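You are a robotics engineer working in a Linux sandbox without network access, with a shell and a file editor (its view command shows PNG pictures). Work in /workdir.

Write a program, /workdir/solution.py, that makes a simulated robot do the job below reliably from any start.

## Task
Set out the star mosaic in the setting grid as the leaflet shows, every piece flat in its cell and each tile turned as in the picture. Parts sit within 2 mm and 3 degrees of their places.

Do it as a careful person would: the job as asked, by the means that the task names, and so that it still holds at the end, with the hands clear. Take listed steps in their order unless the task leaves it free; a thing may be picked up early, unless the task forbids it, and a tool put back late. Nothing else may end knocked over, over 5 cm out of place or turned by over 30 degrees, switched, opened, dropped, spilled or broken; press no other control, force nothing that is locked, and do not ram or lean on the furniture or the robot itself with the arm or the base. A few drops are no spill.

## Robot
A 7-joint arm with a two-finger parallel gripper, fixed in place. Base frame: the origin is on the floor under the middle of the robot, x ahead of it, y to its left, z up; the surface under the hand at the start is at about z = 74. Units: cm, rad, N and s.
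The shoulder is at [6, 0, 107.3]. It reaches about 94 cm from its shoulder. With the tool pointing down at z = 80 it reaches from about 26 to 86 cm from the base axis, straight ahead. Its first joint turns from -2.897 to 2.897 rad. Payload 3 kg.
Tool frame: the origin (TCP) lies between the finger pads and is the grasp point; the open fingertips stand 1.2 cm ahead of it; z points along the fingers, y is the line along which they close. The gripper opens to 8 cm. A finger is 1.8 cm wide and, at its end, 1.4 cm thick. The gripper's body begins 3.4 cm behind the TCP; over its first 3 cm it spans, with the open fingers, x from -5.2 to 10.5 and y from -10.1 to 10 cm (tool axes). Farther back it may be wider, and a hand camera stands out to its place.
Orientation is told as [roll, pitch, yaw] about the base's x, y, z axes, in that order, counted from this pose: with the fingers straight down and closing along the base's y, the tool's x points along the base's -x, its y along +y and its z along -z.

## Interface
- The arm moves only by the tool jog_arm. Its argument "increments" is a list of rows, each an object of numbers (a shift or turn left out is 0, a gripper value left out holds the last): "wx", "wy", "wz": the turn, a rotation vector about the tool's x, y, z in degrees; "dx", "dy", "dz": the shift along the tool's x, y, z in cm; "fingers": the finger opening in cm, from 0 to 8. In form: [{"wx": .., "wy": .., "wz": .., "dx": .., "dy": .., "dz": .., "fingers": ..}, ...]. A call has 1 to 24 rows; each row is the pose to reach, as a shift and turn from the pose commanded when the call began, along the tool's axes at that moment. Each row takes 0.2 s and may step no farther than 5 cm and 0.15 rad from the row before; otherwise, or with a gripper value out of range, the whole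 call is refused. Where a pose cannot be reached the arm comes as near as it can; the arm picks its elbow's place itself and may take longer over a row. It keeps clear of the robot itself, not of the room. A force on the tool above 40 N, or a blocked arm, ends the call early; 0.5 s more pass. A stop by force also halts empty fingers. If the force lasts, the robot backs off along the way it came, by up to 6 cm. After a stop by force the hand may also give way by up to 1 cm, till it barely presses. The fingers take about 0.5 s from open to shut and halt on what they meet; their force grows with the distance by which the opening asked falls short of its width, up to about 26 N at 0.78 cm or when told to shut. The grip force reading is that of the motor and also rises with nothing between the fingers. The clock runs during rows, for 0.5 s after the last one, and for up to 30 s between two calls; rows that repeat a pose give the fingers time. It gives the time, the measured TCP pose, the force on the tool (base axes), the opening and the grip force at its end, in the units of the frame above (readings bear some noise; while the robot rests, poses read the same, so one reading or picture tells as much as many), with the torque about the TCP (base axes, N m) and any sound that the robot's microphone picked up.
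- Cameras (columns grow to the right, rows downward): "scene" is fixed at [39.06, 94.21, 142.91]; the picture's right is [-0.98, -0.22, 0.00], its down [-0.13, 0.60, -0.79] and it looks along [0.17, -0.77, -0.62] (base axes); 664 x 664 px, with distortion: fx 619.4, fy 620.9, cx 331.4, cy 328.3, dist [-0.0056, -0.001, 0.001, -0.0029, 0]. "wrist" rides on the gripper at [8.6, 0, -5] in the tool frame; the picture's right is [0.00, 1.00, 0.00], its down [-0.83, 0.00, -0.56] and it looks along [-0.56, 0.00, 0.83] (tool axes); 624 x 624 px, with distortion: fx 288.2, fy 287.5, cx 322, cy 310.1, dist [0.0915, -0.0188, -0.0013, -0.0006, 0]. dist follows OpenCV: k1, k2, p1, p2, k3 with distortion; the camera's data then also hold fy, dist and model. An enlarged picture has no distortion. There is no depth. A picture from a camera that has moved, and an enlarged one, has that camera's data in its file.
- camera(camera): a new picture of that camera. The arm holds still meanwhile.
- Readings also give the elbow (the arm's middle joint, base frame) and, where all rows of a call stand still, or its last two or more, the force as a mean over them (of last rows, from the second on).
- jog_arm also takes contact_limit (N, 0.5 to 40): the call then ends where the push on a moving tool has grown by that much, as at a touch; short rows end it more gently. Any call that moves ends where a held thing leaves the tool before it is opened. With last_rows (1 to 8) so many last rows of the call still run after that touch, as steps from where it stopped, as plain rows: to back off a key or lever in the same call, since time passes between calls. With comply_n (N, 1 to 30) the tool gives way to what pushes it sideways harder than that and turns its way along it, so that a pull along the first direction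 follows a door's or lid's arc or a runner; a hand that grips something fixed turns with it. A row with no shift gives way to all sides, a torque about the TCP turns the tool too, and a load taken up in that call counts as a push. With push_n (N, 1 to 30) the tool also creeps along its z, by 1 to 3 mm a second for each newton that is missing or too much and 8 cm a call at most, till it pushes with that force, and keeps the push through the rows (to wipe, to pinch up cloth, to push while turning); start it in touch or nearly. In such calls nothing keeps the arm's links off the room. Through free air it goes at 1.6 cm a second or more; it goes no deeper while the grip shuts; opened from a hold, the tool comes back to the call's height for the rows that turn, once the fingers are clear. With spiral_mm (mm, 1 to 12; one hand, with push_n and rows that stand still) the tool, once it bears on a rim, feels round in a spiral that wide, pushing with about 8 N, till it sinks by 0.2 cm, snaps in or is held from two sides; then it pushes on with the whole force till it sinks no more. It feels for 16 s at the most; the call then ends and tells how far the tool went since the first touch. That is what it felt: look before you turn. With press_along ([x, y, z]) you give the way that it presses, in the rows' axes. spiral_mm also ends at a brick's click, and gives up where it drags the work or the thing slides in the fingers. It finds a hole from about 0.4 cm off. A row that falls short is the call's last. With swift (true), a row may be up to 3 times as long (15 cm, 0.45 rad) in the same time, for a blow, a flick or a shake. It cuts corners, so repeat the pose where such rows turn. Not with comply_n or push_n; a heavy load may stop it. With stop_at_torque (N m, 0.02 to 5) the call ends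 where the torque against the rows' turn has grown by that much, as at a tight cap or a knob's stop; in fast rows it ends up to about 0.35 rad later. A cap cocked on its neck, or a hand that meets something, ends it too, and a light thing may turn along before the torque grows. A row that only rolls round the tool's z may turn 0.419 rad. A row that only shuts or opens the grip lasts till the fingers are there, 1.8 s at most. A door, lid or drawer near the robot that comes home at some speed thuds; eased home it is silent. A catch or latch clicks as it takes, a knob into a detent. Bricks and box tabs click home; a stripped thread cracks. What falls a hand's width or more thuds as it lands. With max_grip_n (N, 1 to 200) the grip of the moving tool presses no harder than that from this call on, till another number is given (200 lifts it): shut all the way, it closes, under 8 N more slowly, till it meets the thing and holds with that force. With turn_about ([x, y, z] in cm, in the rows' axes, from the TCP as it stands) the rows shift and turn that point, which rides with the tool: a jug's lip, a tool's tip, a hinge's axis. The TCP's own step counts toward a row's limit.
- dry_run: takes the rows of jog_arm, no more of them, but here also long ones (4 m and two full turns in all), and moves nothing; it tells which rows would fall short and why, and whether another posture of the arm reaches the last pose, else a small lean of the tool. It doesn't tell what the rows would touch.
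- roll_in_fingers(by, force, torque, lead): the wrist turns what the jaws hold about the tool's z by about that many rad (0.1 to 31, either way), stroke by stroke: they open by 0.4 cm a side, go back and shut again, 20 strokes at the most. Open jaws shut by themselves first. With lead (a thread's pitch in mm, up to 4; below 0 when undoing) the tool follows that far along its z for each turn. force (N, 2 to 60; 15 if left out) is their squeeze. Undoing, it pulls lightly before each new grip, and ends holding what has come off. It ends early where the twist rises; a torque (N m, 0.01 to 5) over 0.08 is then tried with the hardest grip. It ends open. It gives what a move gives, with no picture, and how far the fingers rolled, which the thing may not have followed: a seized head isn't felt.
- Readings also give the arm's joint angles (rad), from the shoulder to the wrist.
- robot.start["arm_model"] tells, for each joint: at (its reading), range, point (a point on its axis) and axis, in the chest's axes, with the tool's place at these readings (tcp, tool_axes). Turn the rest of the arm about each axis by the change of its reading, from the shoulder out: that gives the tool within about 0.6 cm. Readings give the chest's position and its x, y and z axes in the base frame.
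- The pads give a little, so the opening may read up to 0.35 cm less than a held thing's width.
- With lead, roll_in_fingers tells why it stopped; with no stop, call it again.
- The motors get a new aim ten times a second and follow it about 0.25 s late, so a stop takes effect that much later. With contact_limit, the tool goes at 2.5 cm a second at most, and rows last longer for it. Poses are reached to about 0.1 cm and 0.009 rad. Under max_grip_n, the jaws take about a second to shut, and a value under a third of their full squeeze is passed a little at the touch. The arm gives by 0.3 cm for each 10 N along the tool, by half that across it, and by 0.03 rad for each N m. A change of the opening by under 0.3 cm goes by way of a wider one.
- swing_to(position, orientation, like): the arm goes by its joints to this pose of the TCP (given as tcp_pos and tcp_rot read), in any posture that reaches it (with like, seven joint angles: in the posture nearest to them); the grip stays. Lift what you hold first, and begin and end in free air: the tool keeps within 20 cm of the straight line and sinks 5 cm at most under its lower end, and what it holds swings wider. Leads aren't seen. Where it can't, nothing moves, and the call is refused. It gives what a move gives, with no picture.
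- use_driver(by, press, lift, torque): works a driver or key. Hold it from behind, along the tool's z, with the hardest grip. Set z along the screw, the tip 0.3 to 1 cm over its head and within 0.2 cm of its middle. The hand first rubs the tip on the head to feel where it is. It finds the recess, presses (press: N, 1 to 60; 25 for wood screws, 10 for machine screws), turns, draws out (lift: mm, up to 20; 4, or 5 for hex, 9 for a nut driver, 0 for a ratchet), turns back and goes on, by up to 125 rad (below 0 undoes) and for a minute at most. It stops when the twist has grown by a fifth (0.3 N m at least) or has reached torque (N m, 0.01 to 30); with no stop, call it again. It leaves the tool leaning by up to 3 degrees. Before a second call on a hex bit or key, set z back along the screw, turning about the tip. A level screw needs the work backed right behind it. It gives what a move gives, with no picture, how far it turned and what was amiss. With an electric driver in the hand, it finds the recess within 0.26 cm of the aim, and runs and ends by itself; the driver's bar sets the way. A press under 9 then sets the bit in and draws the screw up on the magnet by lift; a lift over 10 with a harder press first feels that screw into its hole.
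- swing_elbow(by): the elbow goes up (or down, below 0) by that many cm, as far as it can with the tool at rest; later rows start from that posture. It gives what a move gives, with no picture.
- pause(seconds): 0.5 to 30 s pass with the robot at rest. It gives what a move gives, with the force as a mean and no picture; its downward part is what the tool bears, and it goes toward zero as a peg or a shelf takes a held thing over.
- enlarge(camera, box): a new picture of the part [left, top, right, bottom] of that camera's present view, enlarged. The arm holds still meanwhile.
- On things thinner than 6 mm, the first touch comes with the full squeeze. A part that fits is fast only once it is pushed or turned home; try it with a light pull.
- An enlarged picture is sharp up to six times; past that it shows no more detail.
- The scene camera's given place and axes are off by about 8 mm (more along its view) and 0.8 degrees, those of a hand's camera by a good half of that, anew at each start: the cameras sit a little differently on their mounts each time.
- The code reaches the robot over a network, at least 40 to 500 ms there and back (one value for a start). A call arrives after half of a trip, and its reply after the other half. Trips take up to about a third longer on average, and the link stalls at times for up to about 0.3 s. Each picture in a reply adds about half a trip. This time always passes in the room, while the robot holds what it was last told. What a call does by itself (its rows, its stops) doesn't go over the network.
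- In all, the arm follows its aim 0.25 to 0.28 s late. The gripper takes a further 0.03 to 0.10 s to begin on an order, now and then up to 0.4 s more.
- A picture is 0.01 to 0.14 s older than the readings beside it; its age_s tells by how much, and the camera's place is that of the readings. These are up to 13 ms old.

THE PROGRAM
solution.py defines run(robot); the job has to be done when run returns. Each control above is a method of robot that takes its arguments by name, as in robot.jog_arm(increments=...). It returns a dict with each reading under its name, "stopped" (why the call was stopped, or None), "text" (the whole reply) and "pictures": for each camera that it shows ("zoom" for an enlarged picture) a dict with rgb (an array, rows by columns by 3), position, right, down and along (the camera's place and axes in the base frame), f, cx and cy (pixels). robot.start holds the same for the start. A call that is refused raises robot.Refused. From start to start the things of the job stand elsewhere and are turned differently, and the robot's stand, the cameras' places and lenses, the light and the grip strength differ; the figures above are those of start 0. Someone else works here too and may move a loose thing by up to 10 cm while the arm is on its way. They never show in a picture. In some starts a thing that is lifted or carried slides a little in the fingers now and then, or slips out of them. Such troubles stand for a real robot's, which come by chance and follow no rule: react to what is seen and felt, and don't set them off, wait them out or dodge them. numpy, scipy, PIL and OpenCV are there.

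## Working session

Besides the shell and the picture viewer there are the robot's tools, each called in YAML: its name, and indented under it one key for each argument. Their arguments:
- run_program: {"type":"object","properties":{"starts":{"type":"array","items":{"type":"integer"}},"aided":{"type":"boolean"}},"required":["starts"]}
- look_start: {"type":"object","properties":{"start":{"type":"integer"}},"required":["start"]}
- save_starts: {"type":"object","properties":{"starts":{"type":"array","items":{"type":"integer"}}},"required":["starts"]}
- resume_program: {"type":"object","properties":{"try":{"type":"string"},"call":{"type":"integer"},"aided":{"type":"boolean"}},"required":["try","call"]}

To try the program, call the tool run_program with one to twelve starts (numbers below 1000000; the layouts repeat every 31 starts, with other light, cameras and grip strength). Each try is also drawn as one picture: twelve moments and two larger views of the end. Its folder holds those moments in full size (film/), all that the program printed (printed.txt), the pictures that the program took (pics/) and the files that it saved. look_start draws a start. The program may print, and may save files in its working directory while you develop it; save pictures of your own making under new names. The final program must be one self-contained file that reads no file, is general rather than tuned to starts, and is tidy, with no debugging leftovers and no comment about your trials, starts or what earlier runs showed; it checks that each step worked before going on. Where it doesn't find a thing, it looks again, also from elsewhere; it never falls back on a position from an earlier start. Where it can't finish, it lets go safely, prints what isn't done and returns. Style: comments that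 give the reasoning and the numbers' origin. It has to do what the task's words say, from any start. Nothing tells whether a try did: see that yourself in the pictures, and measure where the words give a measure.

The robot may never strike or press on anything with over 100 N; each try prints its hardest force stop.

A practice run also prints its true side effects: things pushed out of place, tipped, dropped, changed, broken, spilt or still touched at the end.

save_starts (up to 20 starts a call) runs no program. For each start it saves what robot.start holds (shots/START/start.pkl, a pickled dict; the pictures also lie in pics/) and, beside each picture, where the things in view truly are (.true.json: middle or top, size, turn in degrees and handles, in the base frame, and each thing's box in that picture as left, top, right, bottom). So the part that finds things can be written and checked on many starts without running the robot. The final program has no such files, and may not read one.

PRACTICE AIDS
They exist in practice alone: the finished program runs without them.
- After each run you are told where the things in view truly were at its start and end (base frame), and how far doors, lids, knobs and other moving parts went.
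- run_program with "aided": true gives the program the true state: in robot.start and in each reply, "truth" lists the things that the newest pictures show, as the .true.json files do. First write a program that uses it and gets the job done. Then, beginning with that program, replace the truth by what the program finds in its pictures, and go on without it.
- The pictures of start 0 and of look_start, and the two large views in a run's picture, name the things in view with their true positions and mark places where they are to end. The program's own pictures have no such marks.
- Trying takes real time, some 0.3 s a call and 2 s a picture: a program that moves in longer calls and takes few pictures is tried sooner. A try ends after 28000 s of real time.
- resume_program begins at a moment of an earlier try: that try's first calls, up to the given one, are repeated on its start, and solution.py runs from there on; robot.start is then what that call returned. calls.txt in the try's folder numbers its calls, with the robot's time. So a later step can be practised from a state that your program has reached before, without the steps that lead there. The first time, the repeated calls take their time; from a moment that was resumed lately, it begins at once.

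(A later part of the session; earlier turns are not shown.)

run_program:
  starts: [49,80,79,70,63,64,65,67,68,69]
  aided: true

```text
start 49: the program ran to its end; ended at 969 s after 513 calls; force stops 0; side effects: none; picture: runs/018_start49/film.png
truly, at the start (base frame, cm): sun mosaic tile middle [44.5, 27.0, 74.5], turned -8.0 degrees; point mosaic tile middle [47.5, -6.2, 74.5], turned 90.0 degrees; point mosaic tile middle [63.9, 31.9, 74.5], turned 87.0 degrees; diamond mosaic tile middle [81.3, 38.1, 74.5], turned -77.0 degrees; border strip middle [58.2, 50.6, 74.5], turned -4.0 degrees; sun mosaic tile middle [64.3, -11.3, 74.5], turned 1.0 degrees; point mosaic tile middle [64.7, 38.4, 74.5], turned 89.0 degrees; point mosaic tile middle [44.1, 1.7, 74.5], turned 167.0 degrees; diamond mosaic tile middle [51.8, 31.0, 74.5], turned 18.0 degrees; border strip middle [76.5, 44.7, 74.5], turned 8.0 degrees; sun mosaic tile middle [80.3, 29.9, 74.5], turned 85.0 degrees; point mosaic tile middle [80.9, -11.1, 74.5], turned -180.0 degrees; point mosaic tile middle [53.6, -16.6, 74.5], turned 58.0 degrees; diamond mosaic tile middle [72.7, -10.7, 74.5], turned -78.0 degrees; border strip middle [65.8, -25.8, 74.5], turned -11.0 degrees; sun mosaic tile middle [85.6, -20.2, 74.5], turned 117.0 degrees
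truly, at the end (base frame, cm): sun mosaic tile middle [70.8, 12.6, 75.3], turned 0.0 degrees; point mosaic tile middle [70.8, 2.2, 75.3], turned -180.0 degrees; point mosaic tile middle [70.8, 17.8, 75.3], turned 90.0 degrees; diamond mosaic tile middle [76.0, 2.2, 75.3], turned -90.0 degrees; border strip middle [68.2, 21.5, 75.3], turned 0.0 degrees; sun mosaic tile middle [65.6, 12.6, 75.3], turned 90.0 degrees; point mosaic tile middle [60.4, 12.6, 75.3], turned 180.0 degrees; point mosaic tile middle [60.4, 7.4, 75.3], turned 90.0 degrees; diamond mosaic tile middle [60.4, 17.8, 75.3], turned 0.0 degrees; border strip middle [68.2, -1.5, 75.3], turned 0.0 degrees; sun mosaic tile middle [70.8, 7.4, 75.3], turned -90.0 degrees; point mosaic tile middle [65.6, 2.2, 75.3], turned -90.0 degrees; point mosaic tile middle [76.0, 7.4, 75.3], turned 0.0 degrees; diamond mosaic tile middle [60.4, 2.2, 75.3], turned -90.0 degrees; border strip middle [79.7, 10.0, 75.3], turned 90.0 degrees; sun mosaic tile middle [65.6, 7.4, 75.3], turned 180.0 degrees
step 2, sun 2: stopped in row 4: the held thing left the tool; the commanded pose is now the measured one
step 4, point 1: stopped in row 10: the held thing left the tool; the commanded pose is now the measured one
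step 4, point 1: stopped in row 17: the held thing left the tool; the commanded pose is now the measured one
step 4, point 2: stopped in row 5: the held thing left the tool; the commanded pose is now the measured one
The mosaic is set out.
robot time 969.0 cpu 101 pics 89

start 80: the program ran to its end; ended at 917 s after 482 calls; force stops 0; side effects: none; picture: runs/018_start80/film.png
truly, at the start (base frame, cm): sun mosaic tile middle [44.5, 27.0, 74.5], turned -8.0 degrees; point mosaic tile middle [47.5, -6.2, 74.5], turned 90.0 degrees; point mosaic tile middle [63.9, 31.9, 74.5], turned 87.0 degrees; diamond mosaic tile middle [81.3, 38.1, 74.5], turned -77.0 degrees; border strip middle [58.2, 50.6, 74.5], turned -4.0 degrees; sun mosaic tile middle [64.3, -11.3, 74.5], turned 1.0 degrees; point mosaic tile middle [64.7, 38.4, 74.5], turned 89.0 degrees; point mosaic tile middle [44.1, 1.7, 74.5], turned 167.0 degrees; diamond mosaic tile middle [51.8, 31.0, 74.5], turned 18.0 degrees; border strip middle [76.5, 44.7, 74.5], turned 8.0 degrees; sun mosaic tile middle [80.3, 29.9, 74.5], turned 85.0 degrees; point mosaic tile middle [80.9, -11.1, 74.5], turned -180.0 degrees; point mosaic tile middle [53.6, -16.6, 74.5], turned 58.0 degrees; diamond mosaic tile middle [72.7, -10.7, 74.5], turned -78.0 degrees; border strip middle [65.8, -25.8, 74.5], turned -11.0 degrees; sun mosaic tile middle [85.6, -20.2, 74.5], turned 117.0 degrees
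truly, at the end (base frame, cm): sun mosaic tile middle [70.8, 12.6, 75.3], turned 0.0 degrees; point mosaic tile middle [70.8, 2.2, 75.3], turned 180.0 degrees; point mosaic tile middle [60.4, 12.6, 75.3], turned -180.0 degrees; diamond mosaic tile middle [76.0, 2.2, 75.3], turned -90.0 degrees; border strip middle [68.2, 21.5, 75.3], turned 0.0 degrees; sun mosaic tile middle [65.6, 12.6, 75.3], turned 91.0 degrees; point mosaic tile middle [65.6, 2.2, 75.3], turned -90.0 degrees; point mosaic tile middle [60.4, 7.4, 75.3], turned 90.0 degrees; diamond mosaic tile middle [60.4, 17.8, 75.3], turned 0.0 degrees; border strip middle [68.2, -1.5, 75.3], turned 0.0 degrees; sun mosaic tile middle [65.6, 7.4, 75.3], turned 180.0 degrees; point mosaic tile middle [70.8, 17.8, 75.3], turned 90.0 degrees; point mosaic tile middle [65.6, 17.8, 75.3], turned 0.0 degrees; diamond mosaic tile middle [60.4, 2.2, 75.3], turned -90.0 degrees; border strip middle [79.7, 10.0, 75.3], turned 90.0 degrees; sun mosaic tile middle [70.8, 7.4, 75.3], turned -90.0 degrees
The mosaic is set out.
robot time 917.3 cpu 80 pics 81

start 79: the program ran to its end; ended at 1038 s after 516 calls; force stops 0; side effects: none; picture: runs/018_start79/film.png
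truly, at the start (base frame, cm): sun mosaic tile middle [42.6, 33.4, 74.5], turned -1.0 degrees; point mosaic tile middle [46.9, -9.5, 74.5], turned 72.0 degrees; point mosaic tile middle [64.7, 29.3, 74.5], turned 73.0 degrees; diamond mosaic tile middle [83.3, 39.7, 74.5], turned -74.0 degrees; border strip middle [59.1, 51.1, 74.5], turned -6.0 degrees; sun mosaic tile middle [66.1, -9.9, 74.5], turned 10.0 degrees; point mosaic tile middle [64.0, 37.7, 74.5], turned 95.0 degrees; point mosaic tile middle [54.8, -12.8, 74.5], turned 178.0 degrees; diamond mosaic tile middle [50.1, 25.0, 74.5], turned -24.0 degrees; border strip middle [65.5, 44.7, 74.5], turned -6.0 degrees; sun mosaic tile middle [80.2, 32.1, 74.5], turned 96.0 degrees; point mosaic tile middle [80.1, -9.2, 74.5], turned -173.0 degrees; point mosaic tile middle [63.2, -19.4, 74.5], turned 78.0 degrees; diamond mosaic tile middle [73.1, -9.1, 74.5], turned -89.0 degrees; border strip middle [66.9, -25.8, 74.5], turned -3.0 degrees; sun mosaic tile middle [85.6, -20.0, 74.5], turned 75.0 degrees
truly, at the end (base frame, cm): sun mosaic tile middle [70.8, 12.6, 75.3], turned 0.0 degrees; point mosaic tile middle [70.8, 17.8, 75.3], turned 90.0 degrees; point mosaic tile middle [65.6, 17.8, 75.3], turned 0.0 degrees; diamond mosaic tile middle [76.0, 2.3, 75.3], turned -90.0 degrees; border strip middle [56.7, 10.1, 75.3], turned -90.0 degrees; sun mosaic tile middle [65.6, 12.6, 75.3], turned 90.0 degrees; point mosaic tile middle [60.4, 7.4, 75.3], turned 90.0 degrees; point mosaic tile middle [70.8, 2.3, 75.3], turned -180.0 degrees; diamond mosaic tile middle [60.4, 17.8, 75.3], turned 0.0 degrees; border strip middle [68.2, 21.5, 75.3], turned 0.0 degrees; sun mosaic tile middle [65.5, 7.4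, 75.3], turned -180.0 degrees; point mosaic tile middle [60.4, 12.6, 75.3], turned -180.0 degrees; point mosaic tile middle [75.9, 7.5, 75.3], turned 0.0 degrees; diamond mosaic tile middle [76.0, 17.8, 75.3], turned -90.0 degrees; border strip middle [79.7, 10.0, 75.3], turned 90.0 degrees; sun mosaic tile middle [70.8, 7.4, 75.3], turned -90.0 degrees
step 4, point 3: stopped in row 17: the held thing left the tool; the commanded pose is now the measured one
step 4, point 3: the piece is not seen at its cell
The mosaic is set out.
robot time 1037.5 cpu 109 pics 87

start 70: the program ran to its end; ended at 784 s after 356 calls; force stops 0; side effects: none; picture: runs/018_start70/film.png
truly, at the start (base frame, cm): sun mosaic tile middle [49.4, 29.4, 74.5], turned 6.0 degrees; point mosaic tile middle [53.6, -17.7, 74.5], turned 76.0 degrees; point mosaic tile middle [66.0, 29.7, 74.5], turned 90.0 degrees; diamond mosaic tile middle [83.8, 39.9, 74.5], turned -103.0 degrees; border strip middle [75.3, 53.3, 74.5], turned 6.0 degrees; sun mosaic tile middle [65.1, -10.8, 74.5], turned 37.0 degrees; point mosaic tile middle [66.0, 37.9, 74.5], turned 109.0 degrees; point mosaic tile middle [55.0, -8.8, 74.5], turned 180.0 degrees; diamond mosaic tile middle [46.6, 19.9, 74.5], turned 14.0 degrees; border strip middle [71.4, 47.7, 74.5], turned 5.0 degrees; sun mosaic tile middle [81.6, 28.7, 74.5], turned 85.0 degrees; point mosaic tile middle [80.5, -11.8, 74.5], turned -177.0 degrees; point mosaic tile middle [61.6, -21.3, 74.5], turned 94.0 degrees; diamond mosaic tile middle [73.3, -8.2, 74.5], turned -86.0 degrees; border strip middle [76.4, -26.0, 74.5], turned -9.0 degrees; sun mosaic tile middle [91.9, -14.9, 74.5], turned 127.0 degrees
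truly, at the end (base frame, cm): sun mosaic tile middle [70.8, 12.7, 75.3], turned 0.0 degrees; point mosaic tile middle [70.8, 2.2, 75.3], turned -180.0 degrees; point mosaic tile middle [66.0, 29.7, 74.5], turned 90.0 degrees; diamond mosaic tile middle [83.8, 39.9, 74.5], turned -103.0 degrees; border strip middle [75.3, 53.3, 74.5], turned 6.0 degrees; sun mosaic tile middle [65.6, 12.6, 75.3], turned 90.0 degrees; point mosaic tile middle [70.8, 17.8, 75.3], turned 90.0 degrees; point mosaic tile middle [60.4, 7.4, 75.3], turned 90.0 degrees; diamond mosaic tile middle [46.6, 19.9, 74.5], turned 14.0 degrees; border strip middle [71.4, 47.7, 74.5], turned 5.0 degrees; sun mosaic tile middle [65.6, 7.4, 75.3], turned -180.0 degrees; point mosaic tile middle [60.4, 12.7, 75.3], turned -180.0 degrees; point mosaic tile middle [76.0, 7.4, 75.3], turned 0.0 degrees; diamond mosaic tile middle [73.3, -8.2, 74.5], turned -86.0 degrees; border strip middle [76.4, -26.0, 74.5], turned -9.0 degrees; sun mosaic tile middle [70.8, 7.4, 75.3], turned -91.0 degrees
step 2, sun 3: stopped in row 10: the held thing left the tool; the commanded pose is now the measured one
step 3, point 1: the fingers did not close on the piece's width
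Not done (Trouble('no loose point was found')): step 4, point 4; step 5, diamond 1; step 5, diamond 2; step 5, diamond 3; step 5, diamond 4; step 6, strip 1; step 6, strip 2; step 6, strip 3; step 6, strip 4
robot time 783.4 cpu 96 pics 70

start 63: the program ran to its end; ended at 1002 s after 505 calls; force stops 0; side effects: none; picture: runs/018_start63/film.png
truly, at the start (base frame, cm): sun mosaic tile middle [48.9, 39.6, 74.5], turned 16.0 degrees; point mosaic tile middle [50.5, -18.0, 74.5], turned 105.0 degrees; point mosaic tile middle [63.2, 31.4, 74.5], turned 99.0 degrees; diamond mosaic tile middle [84.7, 38.4, 74.5], turned -103.0 degrees; border strip middle [64.6, 52.1, 74.5], turned -11.0 degrees; sun mosaic tile middle [65.7, -8.6, 74.5], turned 14.0 degrees; point mosaic tile middle [62.2, 39.1, 74.5], turned 105.0 degrees; point mosaic tile middle [44.8, -0.2, 74.5], turned -179.0 degrees; diamond mosaic tile middle [55.7, 28.5, 74.5], turned 5.0 degrees; border strip middle [75.4, 45.4, 74.5], turned 4.0 degrees; sun mosaic tile middle [79.9, 28.3, 74.5], turned 86.0 degrees; point mosaic tile middle [82.5, -10.7, 74.5], turned 177.0 degrees; point mosaic tile middle [66.3, -18.6, 74.5], turned 83.0 degrees; diamond mosaic tile middle [73.1, -7.6, 74.5], turned -94.0 degrees; border strip middle [71.7, -24.5, 74.5], turned 2.0 degrees; sun mosaic tile middle [90.4, -16.6, 74.5], turned 68.0 degrees
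truly, at the end (base frame, cm): sun mosaic tile middle [65.6, 12.6, 75.3], turned 90.0 degrees; point mosaic tile middle [60.4, 12.7, 75.3], turned -180.0 degrees; point mosaic tile middle [60.4, 7.5, 75.3], turned 90.0 degrees; diamond mosaic tile middle [76.0, 2.3, 75.3], turned -90.0 degrees; border strip middle [68.2, 21.5, 75.3], turned 0.0 degrees; sun mosaic tile middle [70.8, 12.6, 75.3], turned 0.0 degrees; point mosaic tile middle [70.8, 17.8, 75.3], turned 90.0 degrees; point mosaic tile middle [76.0, 12.6, 75.3], turned -90.0 degrees; diamond mosaic tile middle [60.4, 17.8, 75.3], turned 0.0 degrees; border strip middle [56.7, 10.0, 75.3], turned -90.0 degrees; sun mosaic tile middle [65.6, 7.5, 75.3], turned -180.0 degrees; point mosaic tile middle [65.6, 2.2, 75.3], turned -90.0 degrees; point mosaic tile middle [70.8, 2.3, 75.3], turned 180.0 degrees; diamond mosaic tile middle [60.4, 2.3, 75.3], turned -90.0 degrees; border strip middle [79.7, 10.0, 75.3], turned 90.0 degrees; sun mosaic tile middle [70.8, 7.4, 75.3], turned -90.0 degrees
The mosaic is set out.
robot time 1002.1 cpu 86 pics 81

start 64: the program ran to its end; ended at 990 s after 484 calls; force stops 0; side effects: none; picture: runs/018_start64/film.png
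truly, at the start (base frame, cm): sun mosaic tile middle [48.5, 30.5, 74.5], turned -6.0 degrees; point mosaic tile middle [46.9, -11.8, 74.5], turned 82.0 degrees; point mosaic tile middle [64.7, 30.2, 74.5], turned 94.0 degrees; diamond mosaic tile middle [81.9, 37.7, 74.5], turned -89.0 degrees; border strip middle [66.0, 51.8, 74.5], turned -3.0 degrees; sun mosaic tile middle [62.7, -8.2, 74.5], turned 1.0 degrees; point mosaic tile middle [57.0, 41.1, 74.5], turned 101.0 degrees; point mosaic tile middle [55.0, -8.6, 74.5], turned 171.0 degrees; diamond mosaic tile middle [46.3, 18.3, 74.5], turned 32.0 degrees; border strip middle [72.8, 45.6, 74.5], turned 6.0 degrees; sun mosaic tile middle [80.9, 28.9, 74.5], turned 90.0 degrees; point mosaic tile middle [85.2, -7.7, 74.5], turned -177.0 degrees; point mosaic tile middle [54.8, -20.1, 74.5], turned 88.0 degrees; diamond mosaic tile middle [74.8, -9.4, 74.5], turned -103.0 degrees; border strip middle [57.0, -26.4, 74.5], turned -7.0 degrees; sun mosaic tile middle [81.8, -18.7, 74.5], turned 122.0 degrees
truly, at the end (base frame, cm): sun mosaic tile middle [70.8, 12.6, 75.3], turned 0.0 degrees; point mosaic tile middle [70.8, 2.2, 75.3], turned 180.0 degrees; point mosaic tile middle [65.6, 17.8, 75.3], turned 0.0 degrees; diamond mosaic tile middle [76.0, 2.2, 75.3], turned -90.0 degrees; border strip middle [56.7, 10.0, 75.3], turned 90.0 degrees; sun mosaic tile middle [65.6, 12.6, 75.3], turned 90.0 degrees; point mosaic tile middle [70.8, 17.8, 75.3], turned 90.0 degrees; point mosaic tile middle [60.4, 7.4, 75.3], turned 90.0 degrees; diamond mosaic tile middle [60.4, 2.2, 75.3], turned 0.0 degrees; border strip middle [68.2, -1.5, 75.3], turned 0.0 degrees; sun mosaic tile middle [70.8, 7.4,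 75.3], turned -90.0 degrees; point mosaic tile middle [65.6, 2.2, 75.3], turned -90.0 degrees; point mosaic tile middle [76.0, 7.4, 75.3], turned 0.0 degrees; diamond mosaic tile middle [76.0, 17.8, 75.3], turned -90.0 degrees; border strip middle [68.2, 21.5, 75.3], turned 0.0 degrees; sun mosaic tile middle [65.6, 7.4, 75.3], turned -180.0 degrees
The mosaic is set out.
robot time 989.9 cpu 73 pics 81

start 65: the program ran to its end; ended at 1097 s after 486 calls; force stops 0; side effects: none; picture: runs/018_start65/film.png
truly, at the start (base frame, cm): sun mosaic tile middle [52.0, 39.6, 74.5], turned -12.0 degrees; point mosaic tile middle [49.0, -14.7, 74.5], turned 64.0 degrees; point mosaic tile middle [65.8, 28.5, 74.5], turned 88.0 degrees; diamond mosaic tile middle [85.3, 36.9, 74.5], turned -115.0 degrees; border strip middle [58.6, 52.6, 74.5], turned 6.0 degrees; sun mosaic tile middle [66.3, -11.6, 74.5], turned -6.0 degrees; point mosaic tile middle [62.9, 37.5, 74.5], turned 84.0 degrees; point mosaic tile middle [57.1, -13.4, 74.5], turned 178.0 degrees; diamond mosaic tile middle [47.3, 16.7, 74.5], turned -8.0 degrees; border strip middle [69.9, 44.2, 74.5], turned 2.0 degrees; sun mosaic tile middle [81.0, 28.5, 74.5], turned 86.0 degrees; point mosaic tile middle [80.4, -10.2, 74.5], turned -170.0 degrees; point mosaic tile middle [65.0, -18.6, 74.5], turned 89.0 degrees; diamond mosaic tile middle [73.2, -9.7, 74.5], turned -91.0 degrees; border strip middle [68.0, -24.5, 74.5], turned 0.0 degrees; sun mosaic tile middle [86.8, -19.7, 74.5], turned 108.0 degrees
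truly, at the end (base frame, cm): sun mosaic tile middle [70.8, 12.6, 75.3], turned 0.0 degrees; point mosaic tile middle [70.8, 2.2, 75.3], turned -180.0 degrees; point mosaic tile middle [76.0, 12.6, 75.3], turned -90.0 degrees; diamond mosaic tile middle [76.0, 2.2, 75.3], turned -180.0 degrees; border strip middle [56.7, 10.0, 75.3], turned -90.0 degrees; sun mosaic tile middle [65.6, 12.6, 75.3], turned 90.0 degrees; point mosaic tile middle [60.4, 7.4, 75.3], turned 90.0 degrees; point mosaic tile middle [65.6, 17.8, 75.3], turned 0.0 degrees; diamond mosaic tile middle [60.4, 2.2, 75.3], turned 0.0 degrees; border strip middle [68.2, 21.5, 75.3], turned 0.0 degrees; sun mosaic tile middle [65.6, 7.4, 75.3], turned 180.0 degrees; point mosaic tile middle [60.4, 12.6, 75.3], turned 180.0 degrees; point mosaic tile middle [76.0, 7.4, 75.3], turned 0.0 degrees; diamond mosaic tile middle [76.0, 17.8, 75.3], turned -90.0 degrees; border strip middle [79.7, 10.0, 75.3], turned 90.0 degrees; sun mosaic tile middle [70.8, 7.4, 75.3], turned -90.0 degrees
The mosaic is set out.
robot time 1097.3 cpu 66 pics 78

start 67: the program ran to its end; ended at 1065 s after 509 calls; force stops 0; side effects: none; picture: runs/018_start67/film.png
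truly, at the start (base frame, cm): sun mosaic tile middle [43.2, 24.7, 74.5], turned -38.0 degrees; point mosaic tile middle [53.3, -18.2, 74.5], turned 64.0 degrees; point mosaic tile middle [65.3, 27.7, 74.5], turned 89.0 degrees; diamond mosaic tile middle [81.6, 38.8, 74.5], turned -104.0 degrees; border strip middle [74.6, 55.3, 74.5], turned 5.0 degrees; sun mosaic tile middle [63.6, -10.9, 74.5], turned 11.0 degrees; point mosaic tile middle [65.5, 36.1, 74.5], turned 79.0 degrees; point mosaic tile middle [43.1, 2.3, 74.5], turned 148.0 degrees; diamond mosaic tile middle [51.6, 28.1, 74.5], turned -12.0 degrees; border strip middle [76.3, 47.3, 74.5], turned 8.0 degrees; sun mosaic tile middle [83.6, 29.6, 74.5], turned 84.0 degrees; point mosaic tile middle [84.1, -8.8, 74.5], turned 180.0 degrees; point mosaic tile middle [61.7, -19.1, 74.5], turned 97.0 degrees; diamond mosaic tile middle [74.8, -10.2, 74.5], turned -66.0 degrees; border strip middle [63.9, -26.2, 74.5], turned 10.0 degrees; sun mosaic tile middle [83.5, -19.0, 74.5], turned 97.0 degrees
truly, at the end (base frame, cm): sun mosaic tile middle [70.8, 12.6, 75.3], turned 0.0 degrees; point mosaic tile middle [70.8, 2.2, 75.3], turned 180.0 degrees; point mosaic tile middle [76.0, 7.5, 75.3], turned 0.0 degrees; diamond mosaic tile middle [76.0, 2.2, 75.3], turned -90.0 degrees; border strip middle [68.2, -1.4, 75.3], turned 0.0 degrees; sun mosaic tile middle [65.6, 12.6, 75.3], turned 90.0 degrees; point mosaic tile middle [65.6, 17.9, 75.3], turned 0.0 degrees; point mosaic tile middle [60.4, 7.4, 75.3], turned 90.0 degrees; diamond mosaic tile middle [60.4, 17.8, 75.3], turned 0.0 degrees; border strip middle [56.7, 10.0, 75.3], turned -90.0 degrees; sun mosaic tile middle [70.8, 7.4,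 75.3], turned -90.0 degrees; point mosaic tile middle [65.6, 2.2, 75.3], turned -90.0 degrees; point mosaic tile middle [70.8, 17.8, 75.3], turned 90.0 degrees; diamond mosaic tile middle [76.0, 17.9, 75.3], turned 0.0 degrees; border strip middle [79.7, 10.1, 75.3], turned 90.0 degrees; sun mosaic tile middle [65.6, 7.4, 75.3], turned -179.0 degrees
The mosaic is set out.
robot time 1065.0 cpu 94 pics 84

start 68: the program ran to its end; ended at 958 s after 497 calls; force stops 0; side effects: none; picture: runs/018_start68/film.png
truly, at the start (base frame, cm): sun mosaic tile middle [47.5, 39.0, 74.5], turned -5.0 degrees; point mosaic tile middle [46.8, -11.8, 74.5], turned 112.0 degrees; point mosaic tile middle [65.0, 31.9, 74.5], turned 95.0 degrees; diamond mosaic tile middle [84.5, 39.7, 74.5], turned -62.0 degrees; border strip middle [68.1, 51.8, 74.5], turned -8.0 degrees; sun mosaic tile middle [64.8, -10.5, 74.5], turned -11.0 degrees; point mosaic tile middle [66.5, 38.7, 74.5], turned 98.0 degrees; point mosaic tile middle [47.7, -4.0, 74.5], turned -172.0 degrees; diamond mosaic tile middle [52.2, 30.0, 74.5], turned -30.0 degrees; border strip middle [68.0, 45.9, 74.5], turned 5.0 degrees; sun mosaic tile middle [80.0, 30.8, 74.5], turned 94.0 degrees; point mosaic tile middle [81.2, -8.7, 74.5], turned -172.0 degrees; point mosaic tile middle [58.6, -18.0, 74.5], turned 68.0 degrees; diamond mosaic tile middle [73.7, -11.5, 74.5], turned -102.0 degrees; border strip middle [69.9, -24.7, 74.5], turned 1.0 degrees; sun mosaic tile middle [87.7, -15.6, 74.5], turned 94.0 degrees
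truly, at the end (base frame, cm): sun mosaic tile middle [65.6, 12.6, 75.3], turned 90.0 degrees; point mosaic tile middle [70.8, 2.2, 75.3], turned -180.0 degrees; point mosaic tile middle [60.4, 7.4, 75.3], turned 90.0 degrees; diamond mosaic tile middle [76.0, 2.2, 75.3], turned -90.0 degrees; border strip middle [68.2, -1.5, 75.3], turned 0.0 degrees; sun mosaic tile middle [70.8, 12.6, 75.3], turned 0.0 degrees; point mosaic tile middle [70.8, 17.8, 75.3], turned 90.0 degrees; point mosaic tile middle [76.0, 12.6, 75.3], turned -89.0 degrees; diamond mosaic tile middle [60.4, 2.2, 75.3], turned -89.0 degrees; border strip middle [68.2, 21.5, 75.3], turned 0.0 degrees; sun mosaic tile middle [70.8, 7.4, 75.3], turned -90.0 degrees; point mosaic tile middle [60.4, 12.6, 75.3], turned -180.0 degrees; point mosaic tile middle [65.6, 17.8, 75.3], turned 0.0 degrees; diamond mosaic tile middle [76.0, 17.8, 75.3], turned -90.0 degrees; border strip middle [79.7, 10.0, 75.3], turned 90.0 degrees; sun mosaic tile middle [65.6, 7.4, 75.3], turned -180.0 degrees
The mosaic is set out.
robot time 957.5 cpu 81 pics 79

start 69: the program ran to its end; ended at 998 s after 499 calls; force stops 0; side effects: none; picture: runs/018_start69/film.png
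truly, at the start (base frame, cm): sun mosaic tile middle [57.0, 37.2, 74.5], turned 14.0 degrees; point mosaic tile middle [46.0, -7.2, 74.5], turned 79.0 degrees; point mosaic tile middle [64.9, 29.6, 74.5], turned 70.0 degrees; diamond mosaic tile middle [81.1, 41.6, 74.5], turned -61.0 degrees; border strip middle [63.2, 55.5, 74.5], turned -32.0 degrees; sun mosaic tile middle [66.2, -10.1, 74.5], turned 3.0 degrees; point mosaic tile middle [66.7, 36.8, 74.5], turned 94.0 degrees; point mosaic tile middle [58.9, -11.3, 74.5], turned 177.0 degrees; diamond mosaic tile middle [54.0, 29.1, 74.5], turned 10.0 degrees; border strip middle [65.6, 45.2, 74.5], turned 5.0 degrees; sun mosaic tile middle [82.4, 28.5, 74.5], turned 95.0 degrees; point mosaic tile middle [82.6, -7.9, 74.5], turned -178.0 degrees; point mosaic tile middle [64.7, -18.4, 74.5], turned 92.0 degrees; diamond mosaic tile middle [73.4, -8.5, 74.5], turned -99.0 degrees; border strip middle [64.6, -25.1, 74.5], turned 9.0 degrees; sun mosaic tile middle [90.1, -18.1, 74.5], turned 61.0 degrees
truly, at the end (base frame, cm): sun mosaic tile middle [70.8, 12.6, 75.3], turned 0.0 degrees; point mosaic tile middle [76.0, 7.4, 75.3], turned 0.0 degrees; point mosaic tile middle [60.4, 7.4, 75.3], turned 90.0 degrees; diamond mosaic tile middle [60.4, 2.2, 75.3], turned -90.0 degrees; border strip middle [68.2, -1.5, 75.3], turned 0.0 degrees; sun mosaic tile middle [65.6, 12.6, 75.3], turned 90.0 degrees; point mosaic tile middle [65.6, 17.8, 75.3], turned 1.0 degrees; point mosaic tile middle [70.8, 2.2, 75.3], turned -180.0 degrees; diamond mosaic tile middle [76.0, 2.2, 75.3], turned 0.0 degrees; border strip middle [68.2, 21.5, 75.3], turned 0.0 degrees; sun mosaic tile middle [70.8, 7.4, 75.3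], turned -90.0 degrees; point mosaic tile middle [65.6, 2.2, 75.3], turned -90.0 degrees; point mosaic tile middle [70.8, 17.8, 75.3], turned 90.0 degrees; diamond mosaic tile middle [76.0, 17.8, 75.3], turned -90.0 degrees; border strip middle [79.7, 10.0, 75.3], turned 90.0 degrees; sun mosaic tile middle [65.6, 7.4, 75.3], turned 180.0 degrees
The mosaic is set out.
robot time 997.9 cpu 81 pics 82
```

```bash
cd /workdir; ls; ls runs | tail -20; wc -l dev/parts/*; cat tmp/t.py; cat tmp/k7.py
```

```text
dev
pics
runs
shots
solution.py
start0
tmp
trace.txt
016_start47
016_start48
017_start39
017_start48
017_start49
017_start50
017_start62
017_start66
017_start71
017_start75
018_start49
018_start63
018_start64
018_start65
018_start67
018_start68
018_start69
018_start70
018_start79
018_start80
  171 dev/parts/1_base.py
  229 dev/parts/2_view.py
  278 dev/parts/3_pieces.py
  148 dev/parts/4_arm.py
  174 dev/parts/5_bench.py
  246 dev/parts/6_plan.py
  482 dev/parts/7_job.py
 1728 total
import sys,re,glob
f=glob.glob(f'/workdir/runs/{sys.argv[1]}*')[0]+'/trace.txt';on=False;n=0
for l in open(f):
    if '=====' in l: on=any(a in l for a in sys.argv[2].split('|'))
    if on:
        l=re.sub(r' +',' ',l.strip()).replace('tilt -0.0,0.0','').replace('tilt 0.0,0.0','').replace('tilt 0.0,-0.0','').replace('tilt -0.0,-0.0','')
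        if re.search(sys.argv[3] if len(sys.argv)>3 else '$^',l): continue
        print(l.split(' ',1)[1][:170]);n+=1
        if n>int(sys.argv[4] if len(sys.argv)>4 else 150): break
import sys;sys.path.insert(0,'/workdir/dev')
from off import *
r=Run(sys.argv[1]);ims=[]
for n in map(int,sys.argv[2:]):
    P=[Piece(k,p,s) for e in r.log if e[0]=='scan' and e[1]==n for k,p,s in e[3]]
    ims.append(show(r.view(n),P))
sheet(ims,min(3,len(ims)),624)
```

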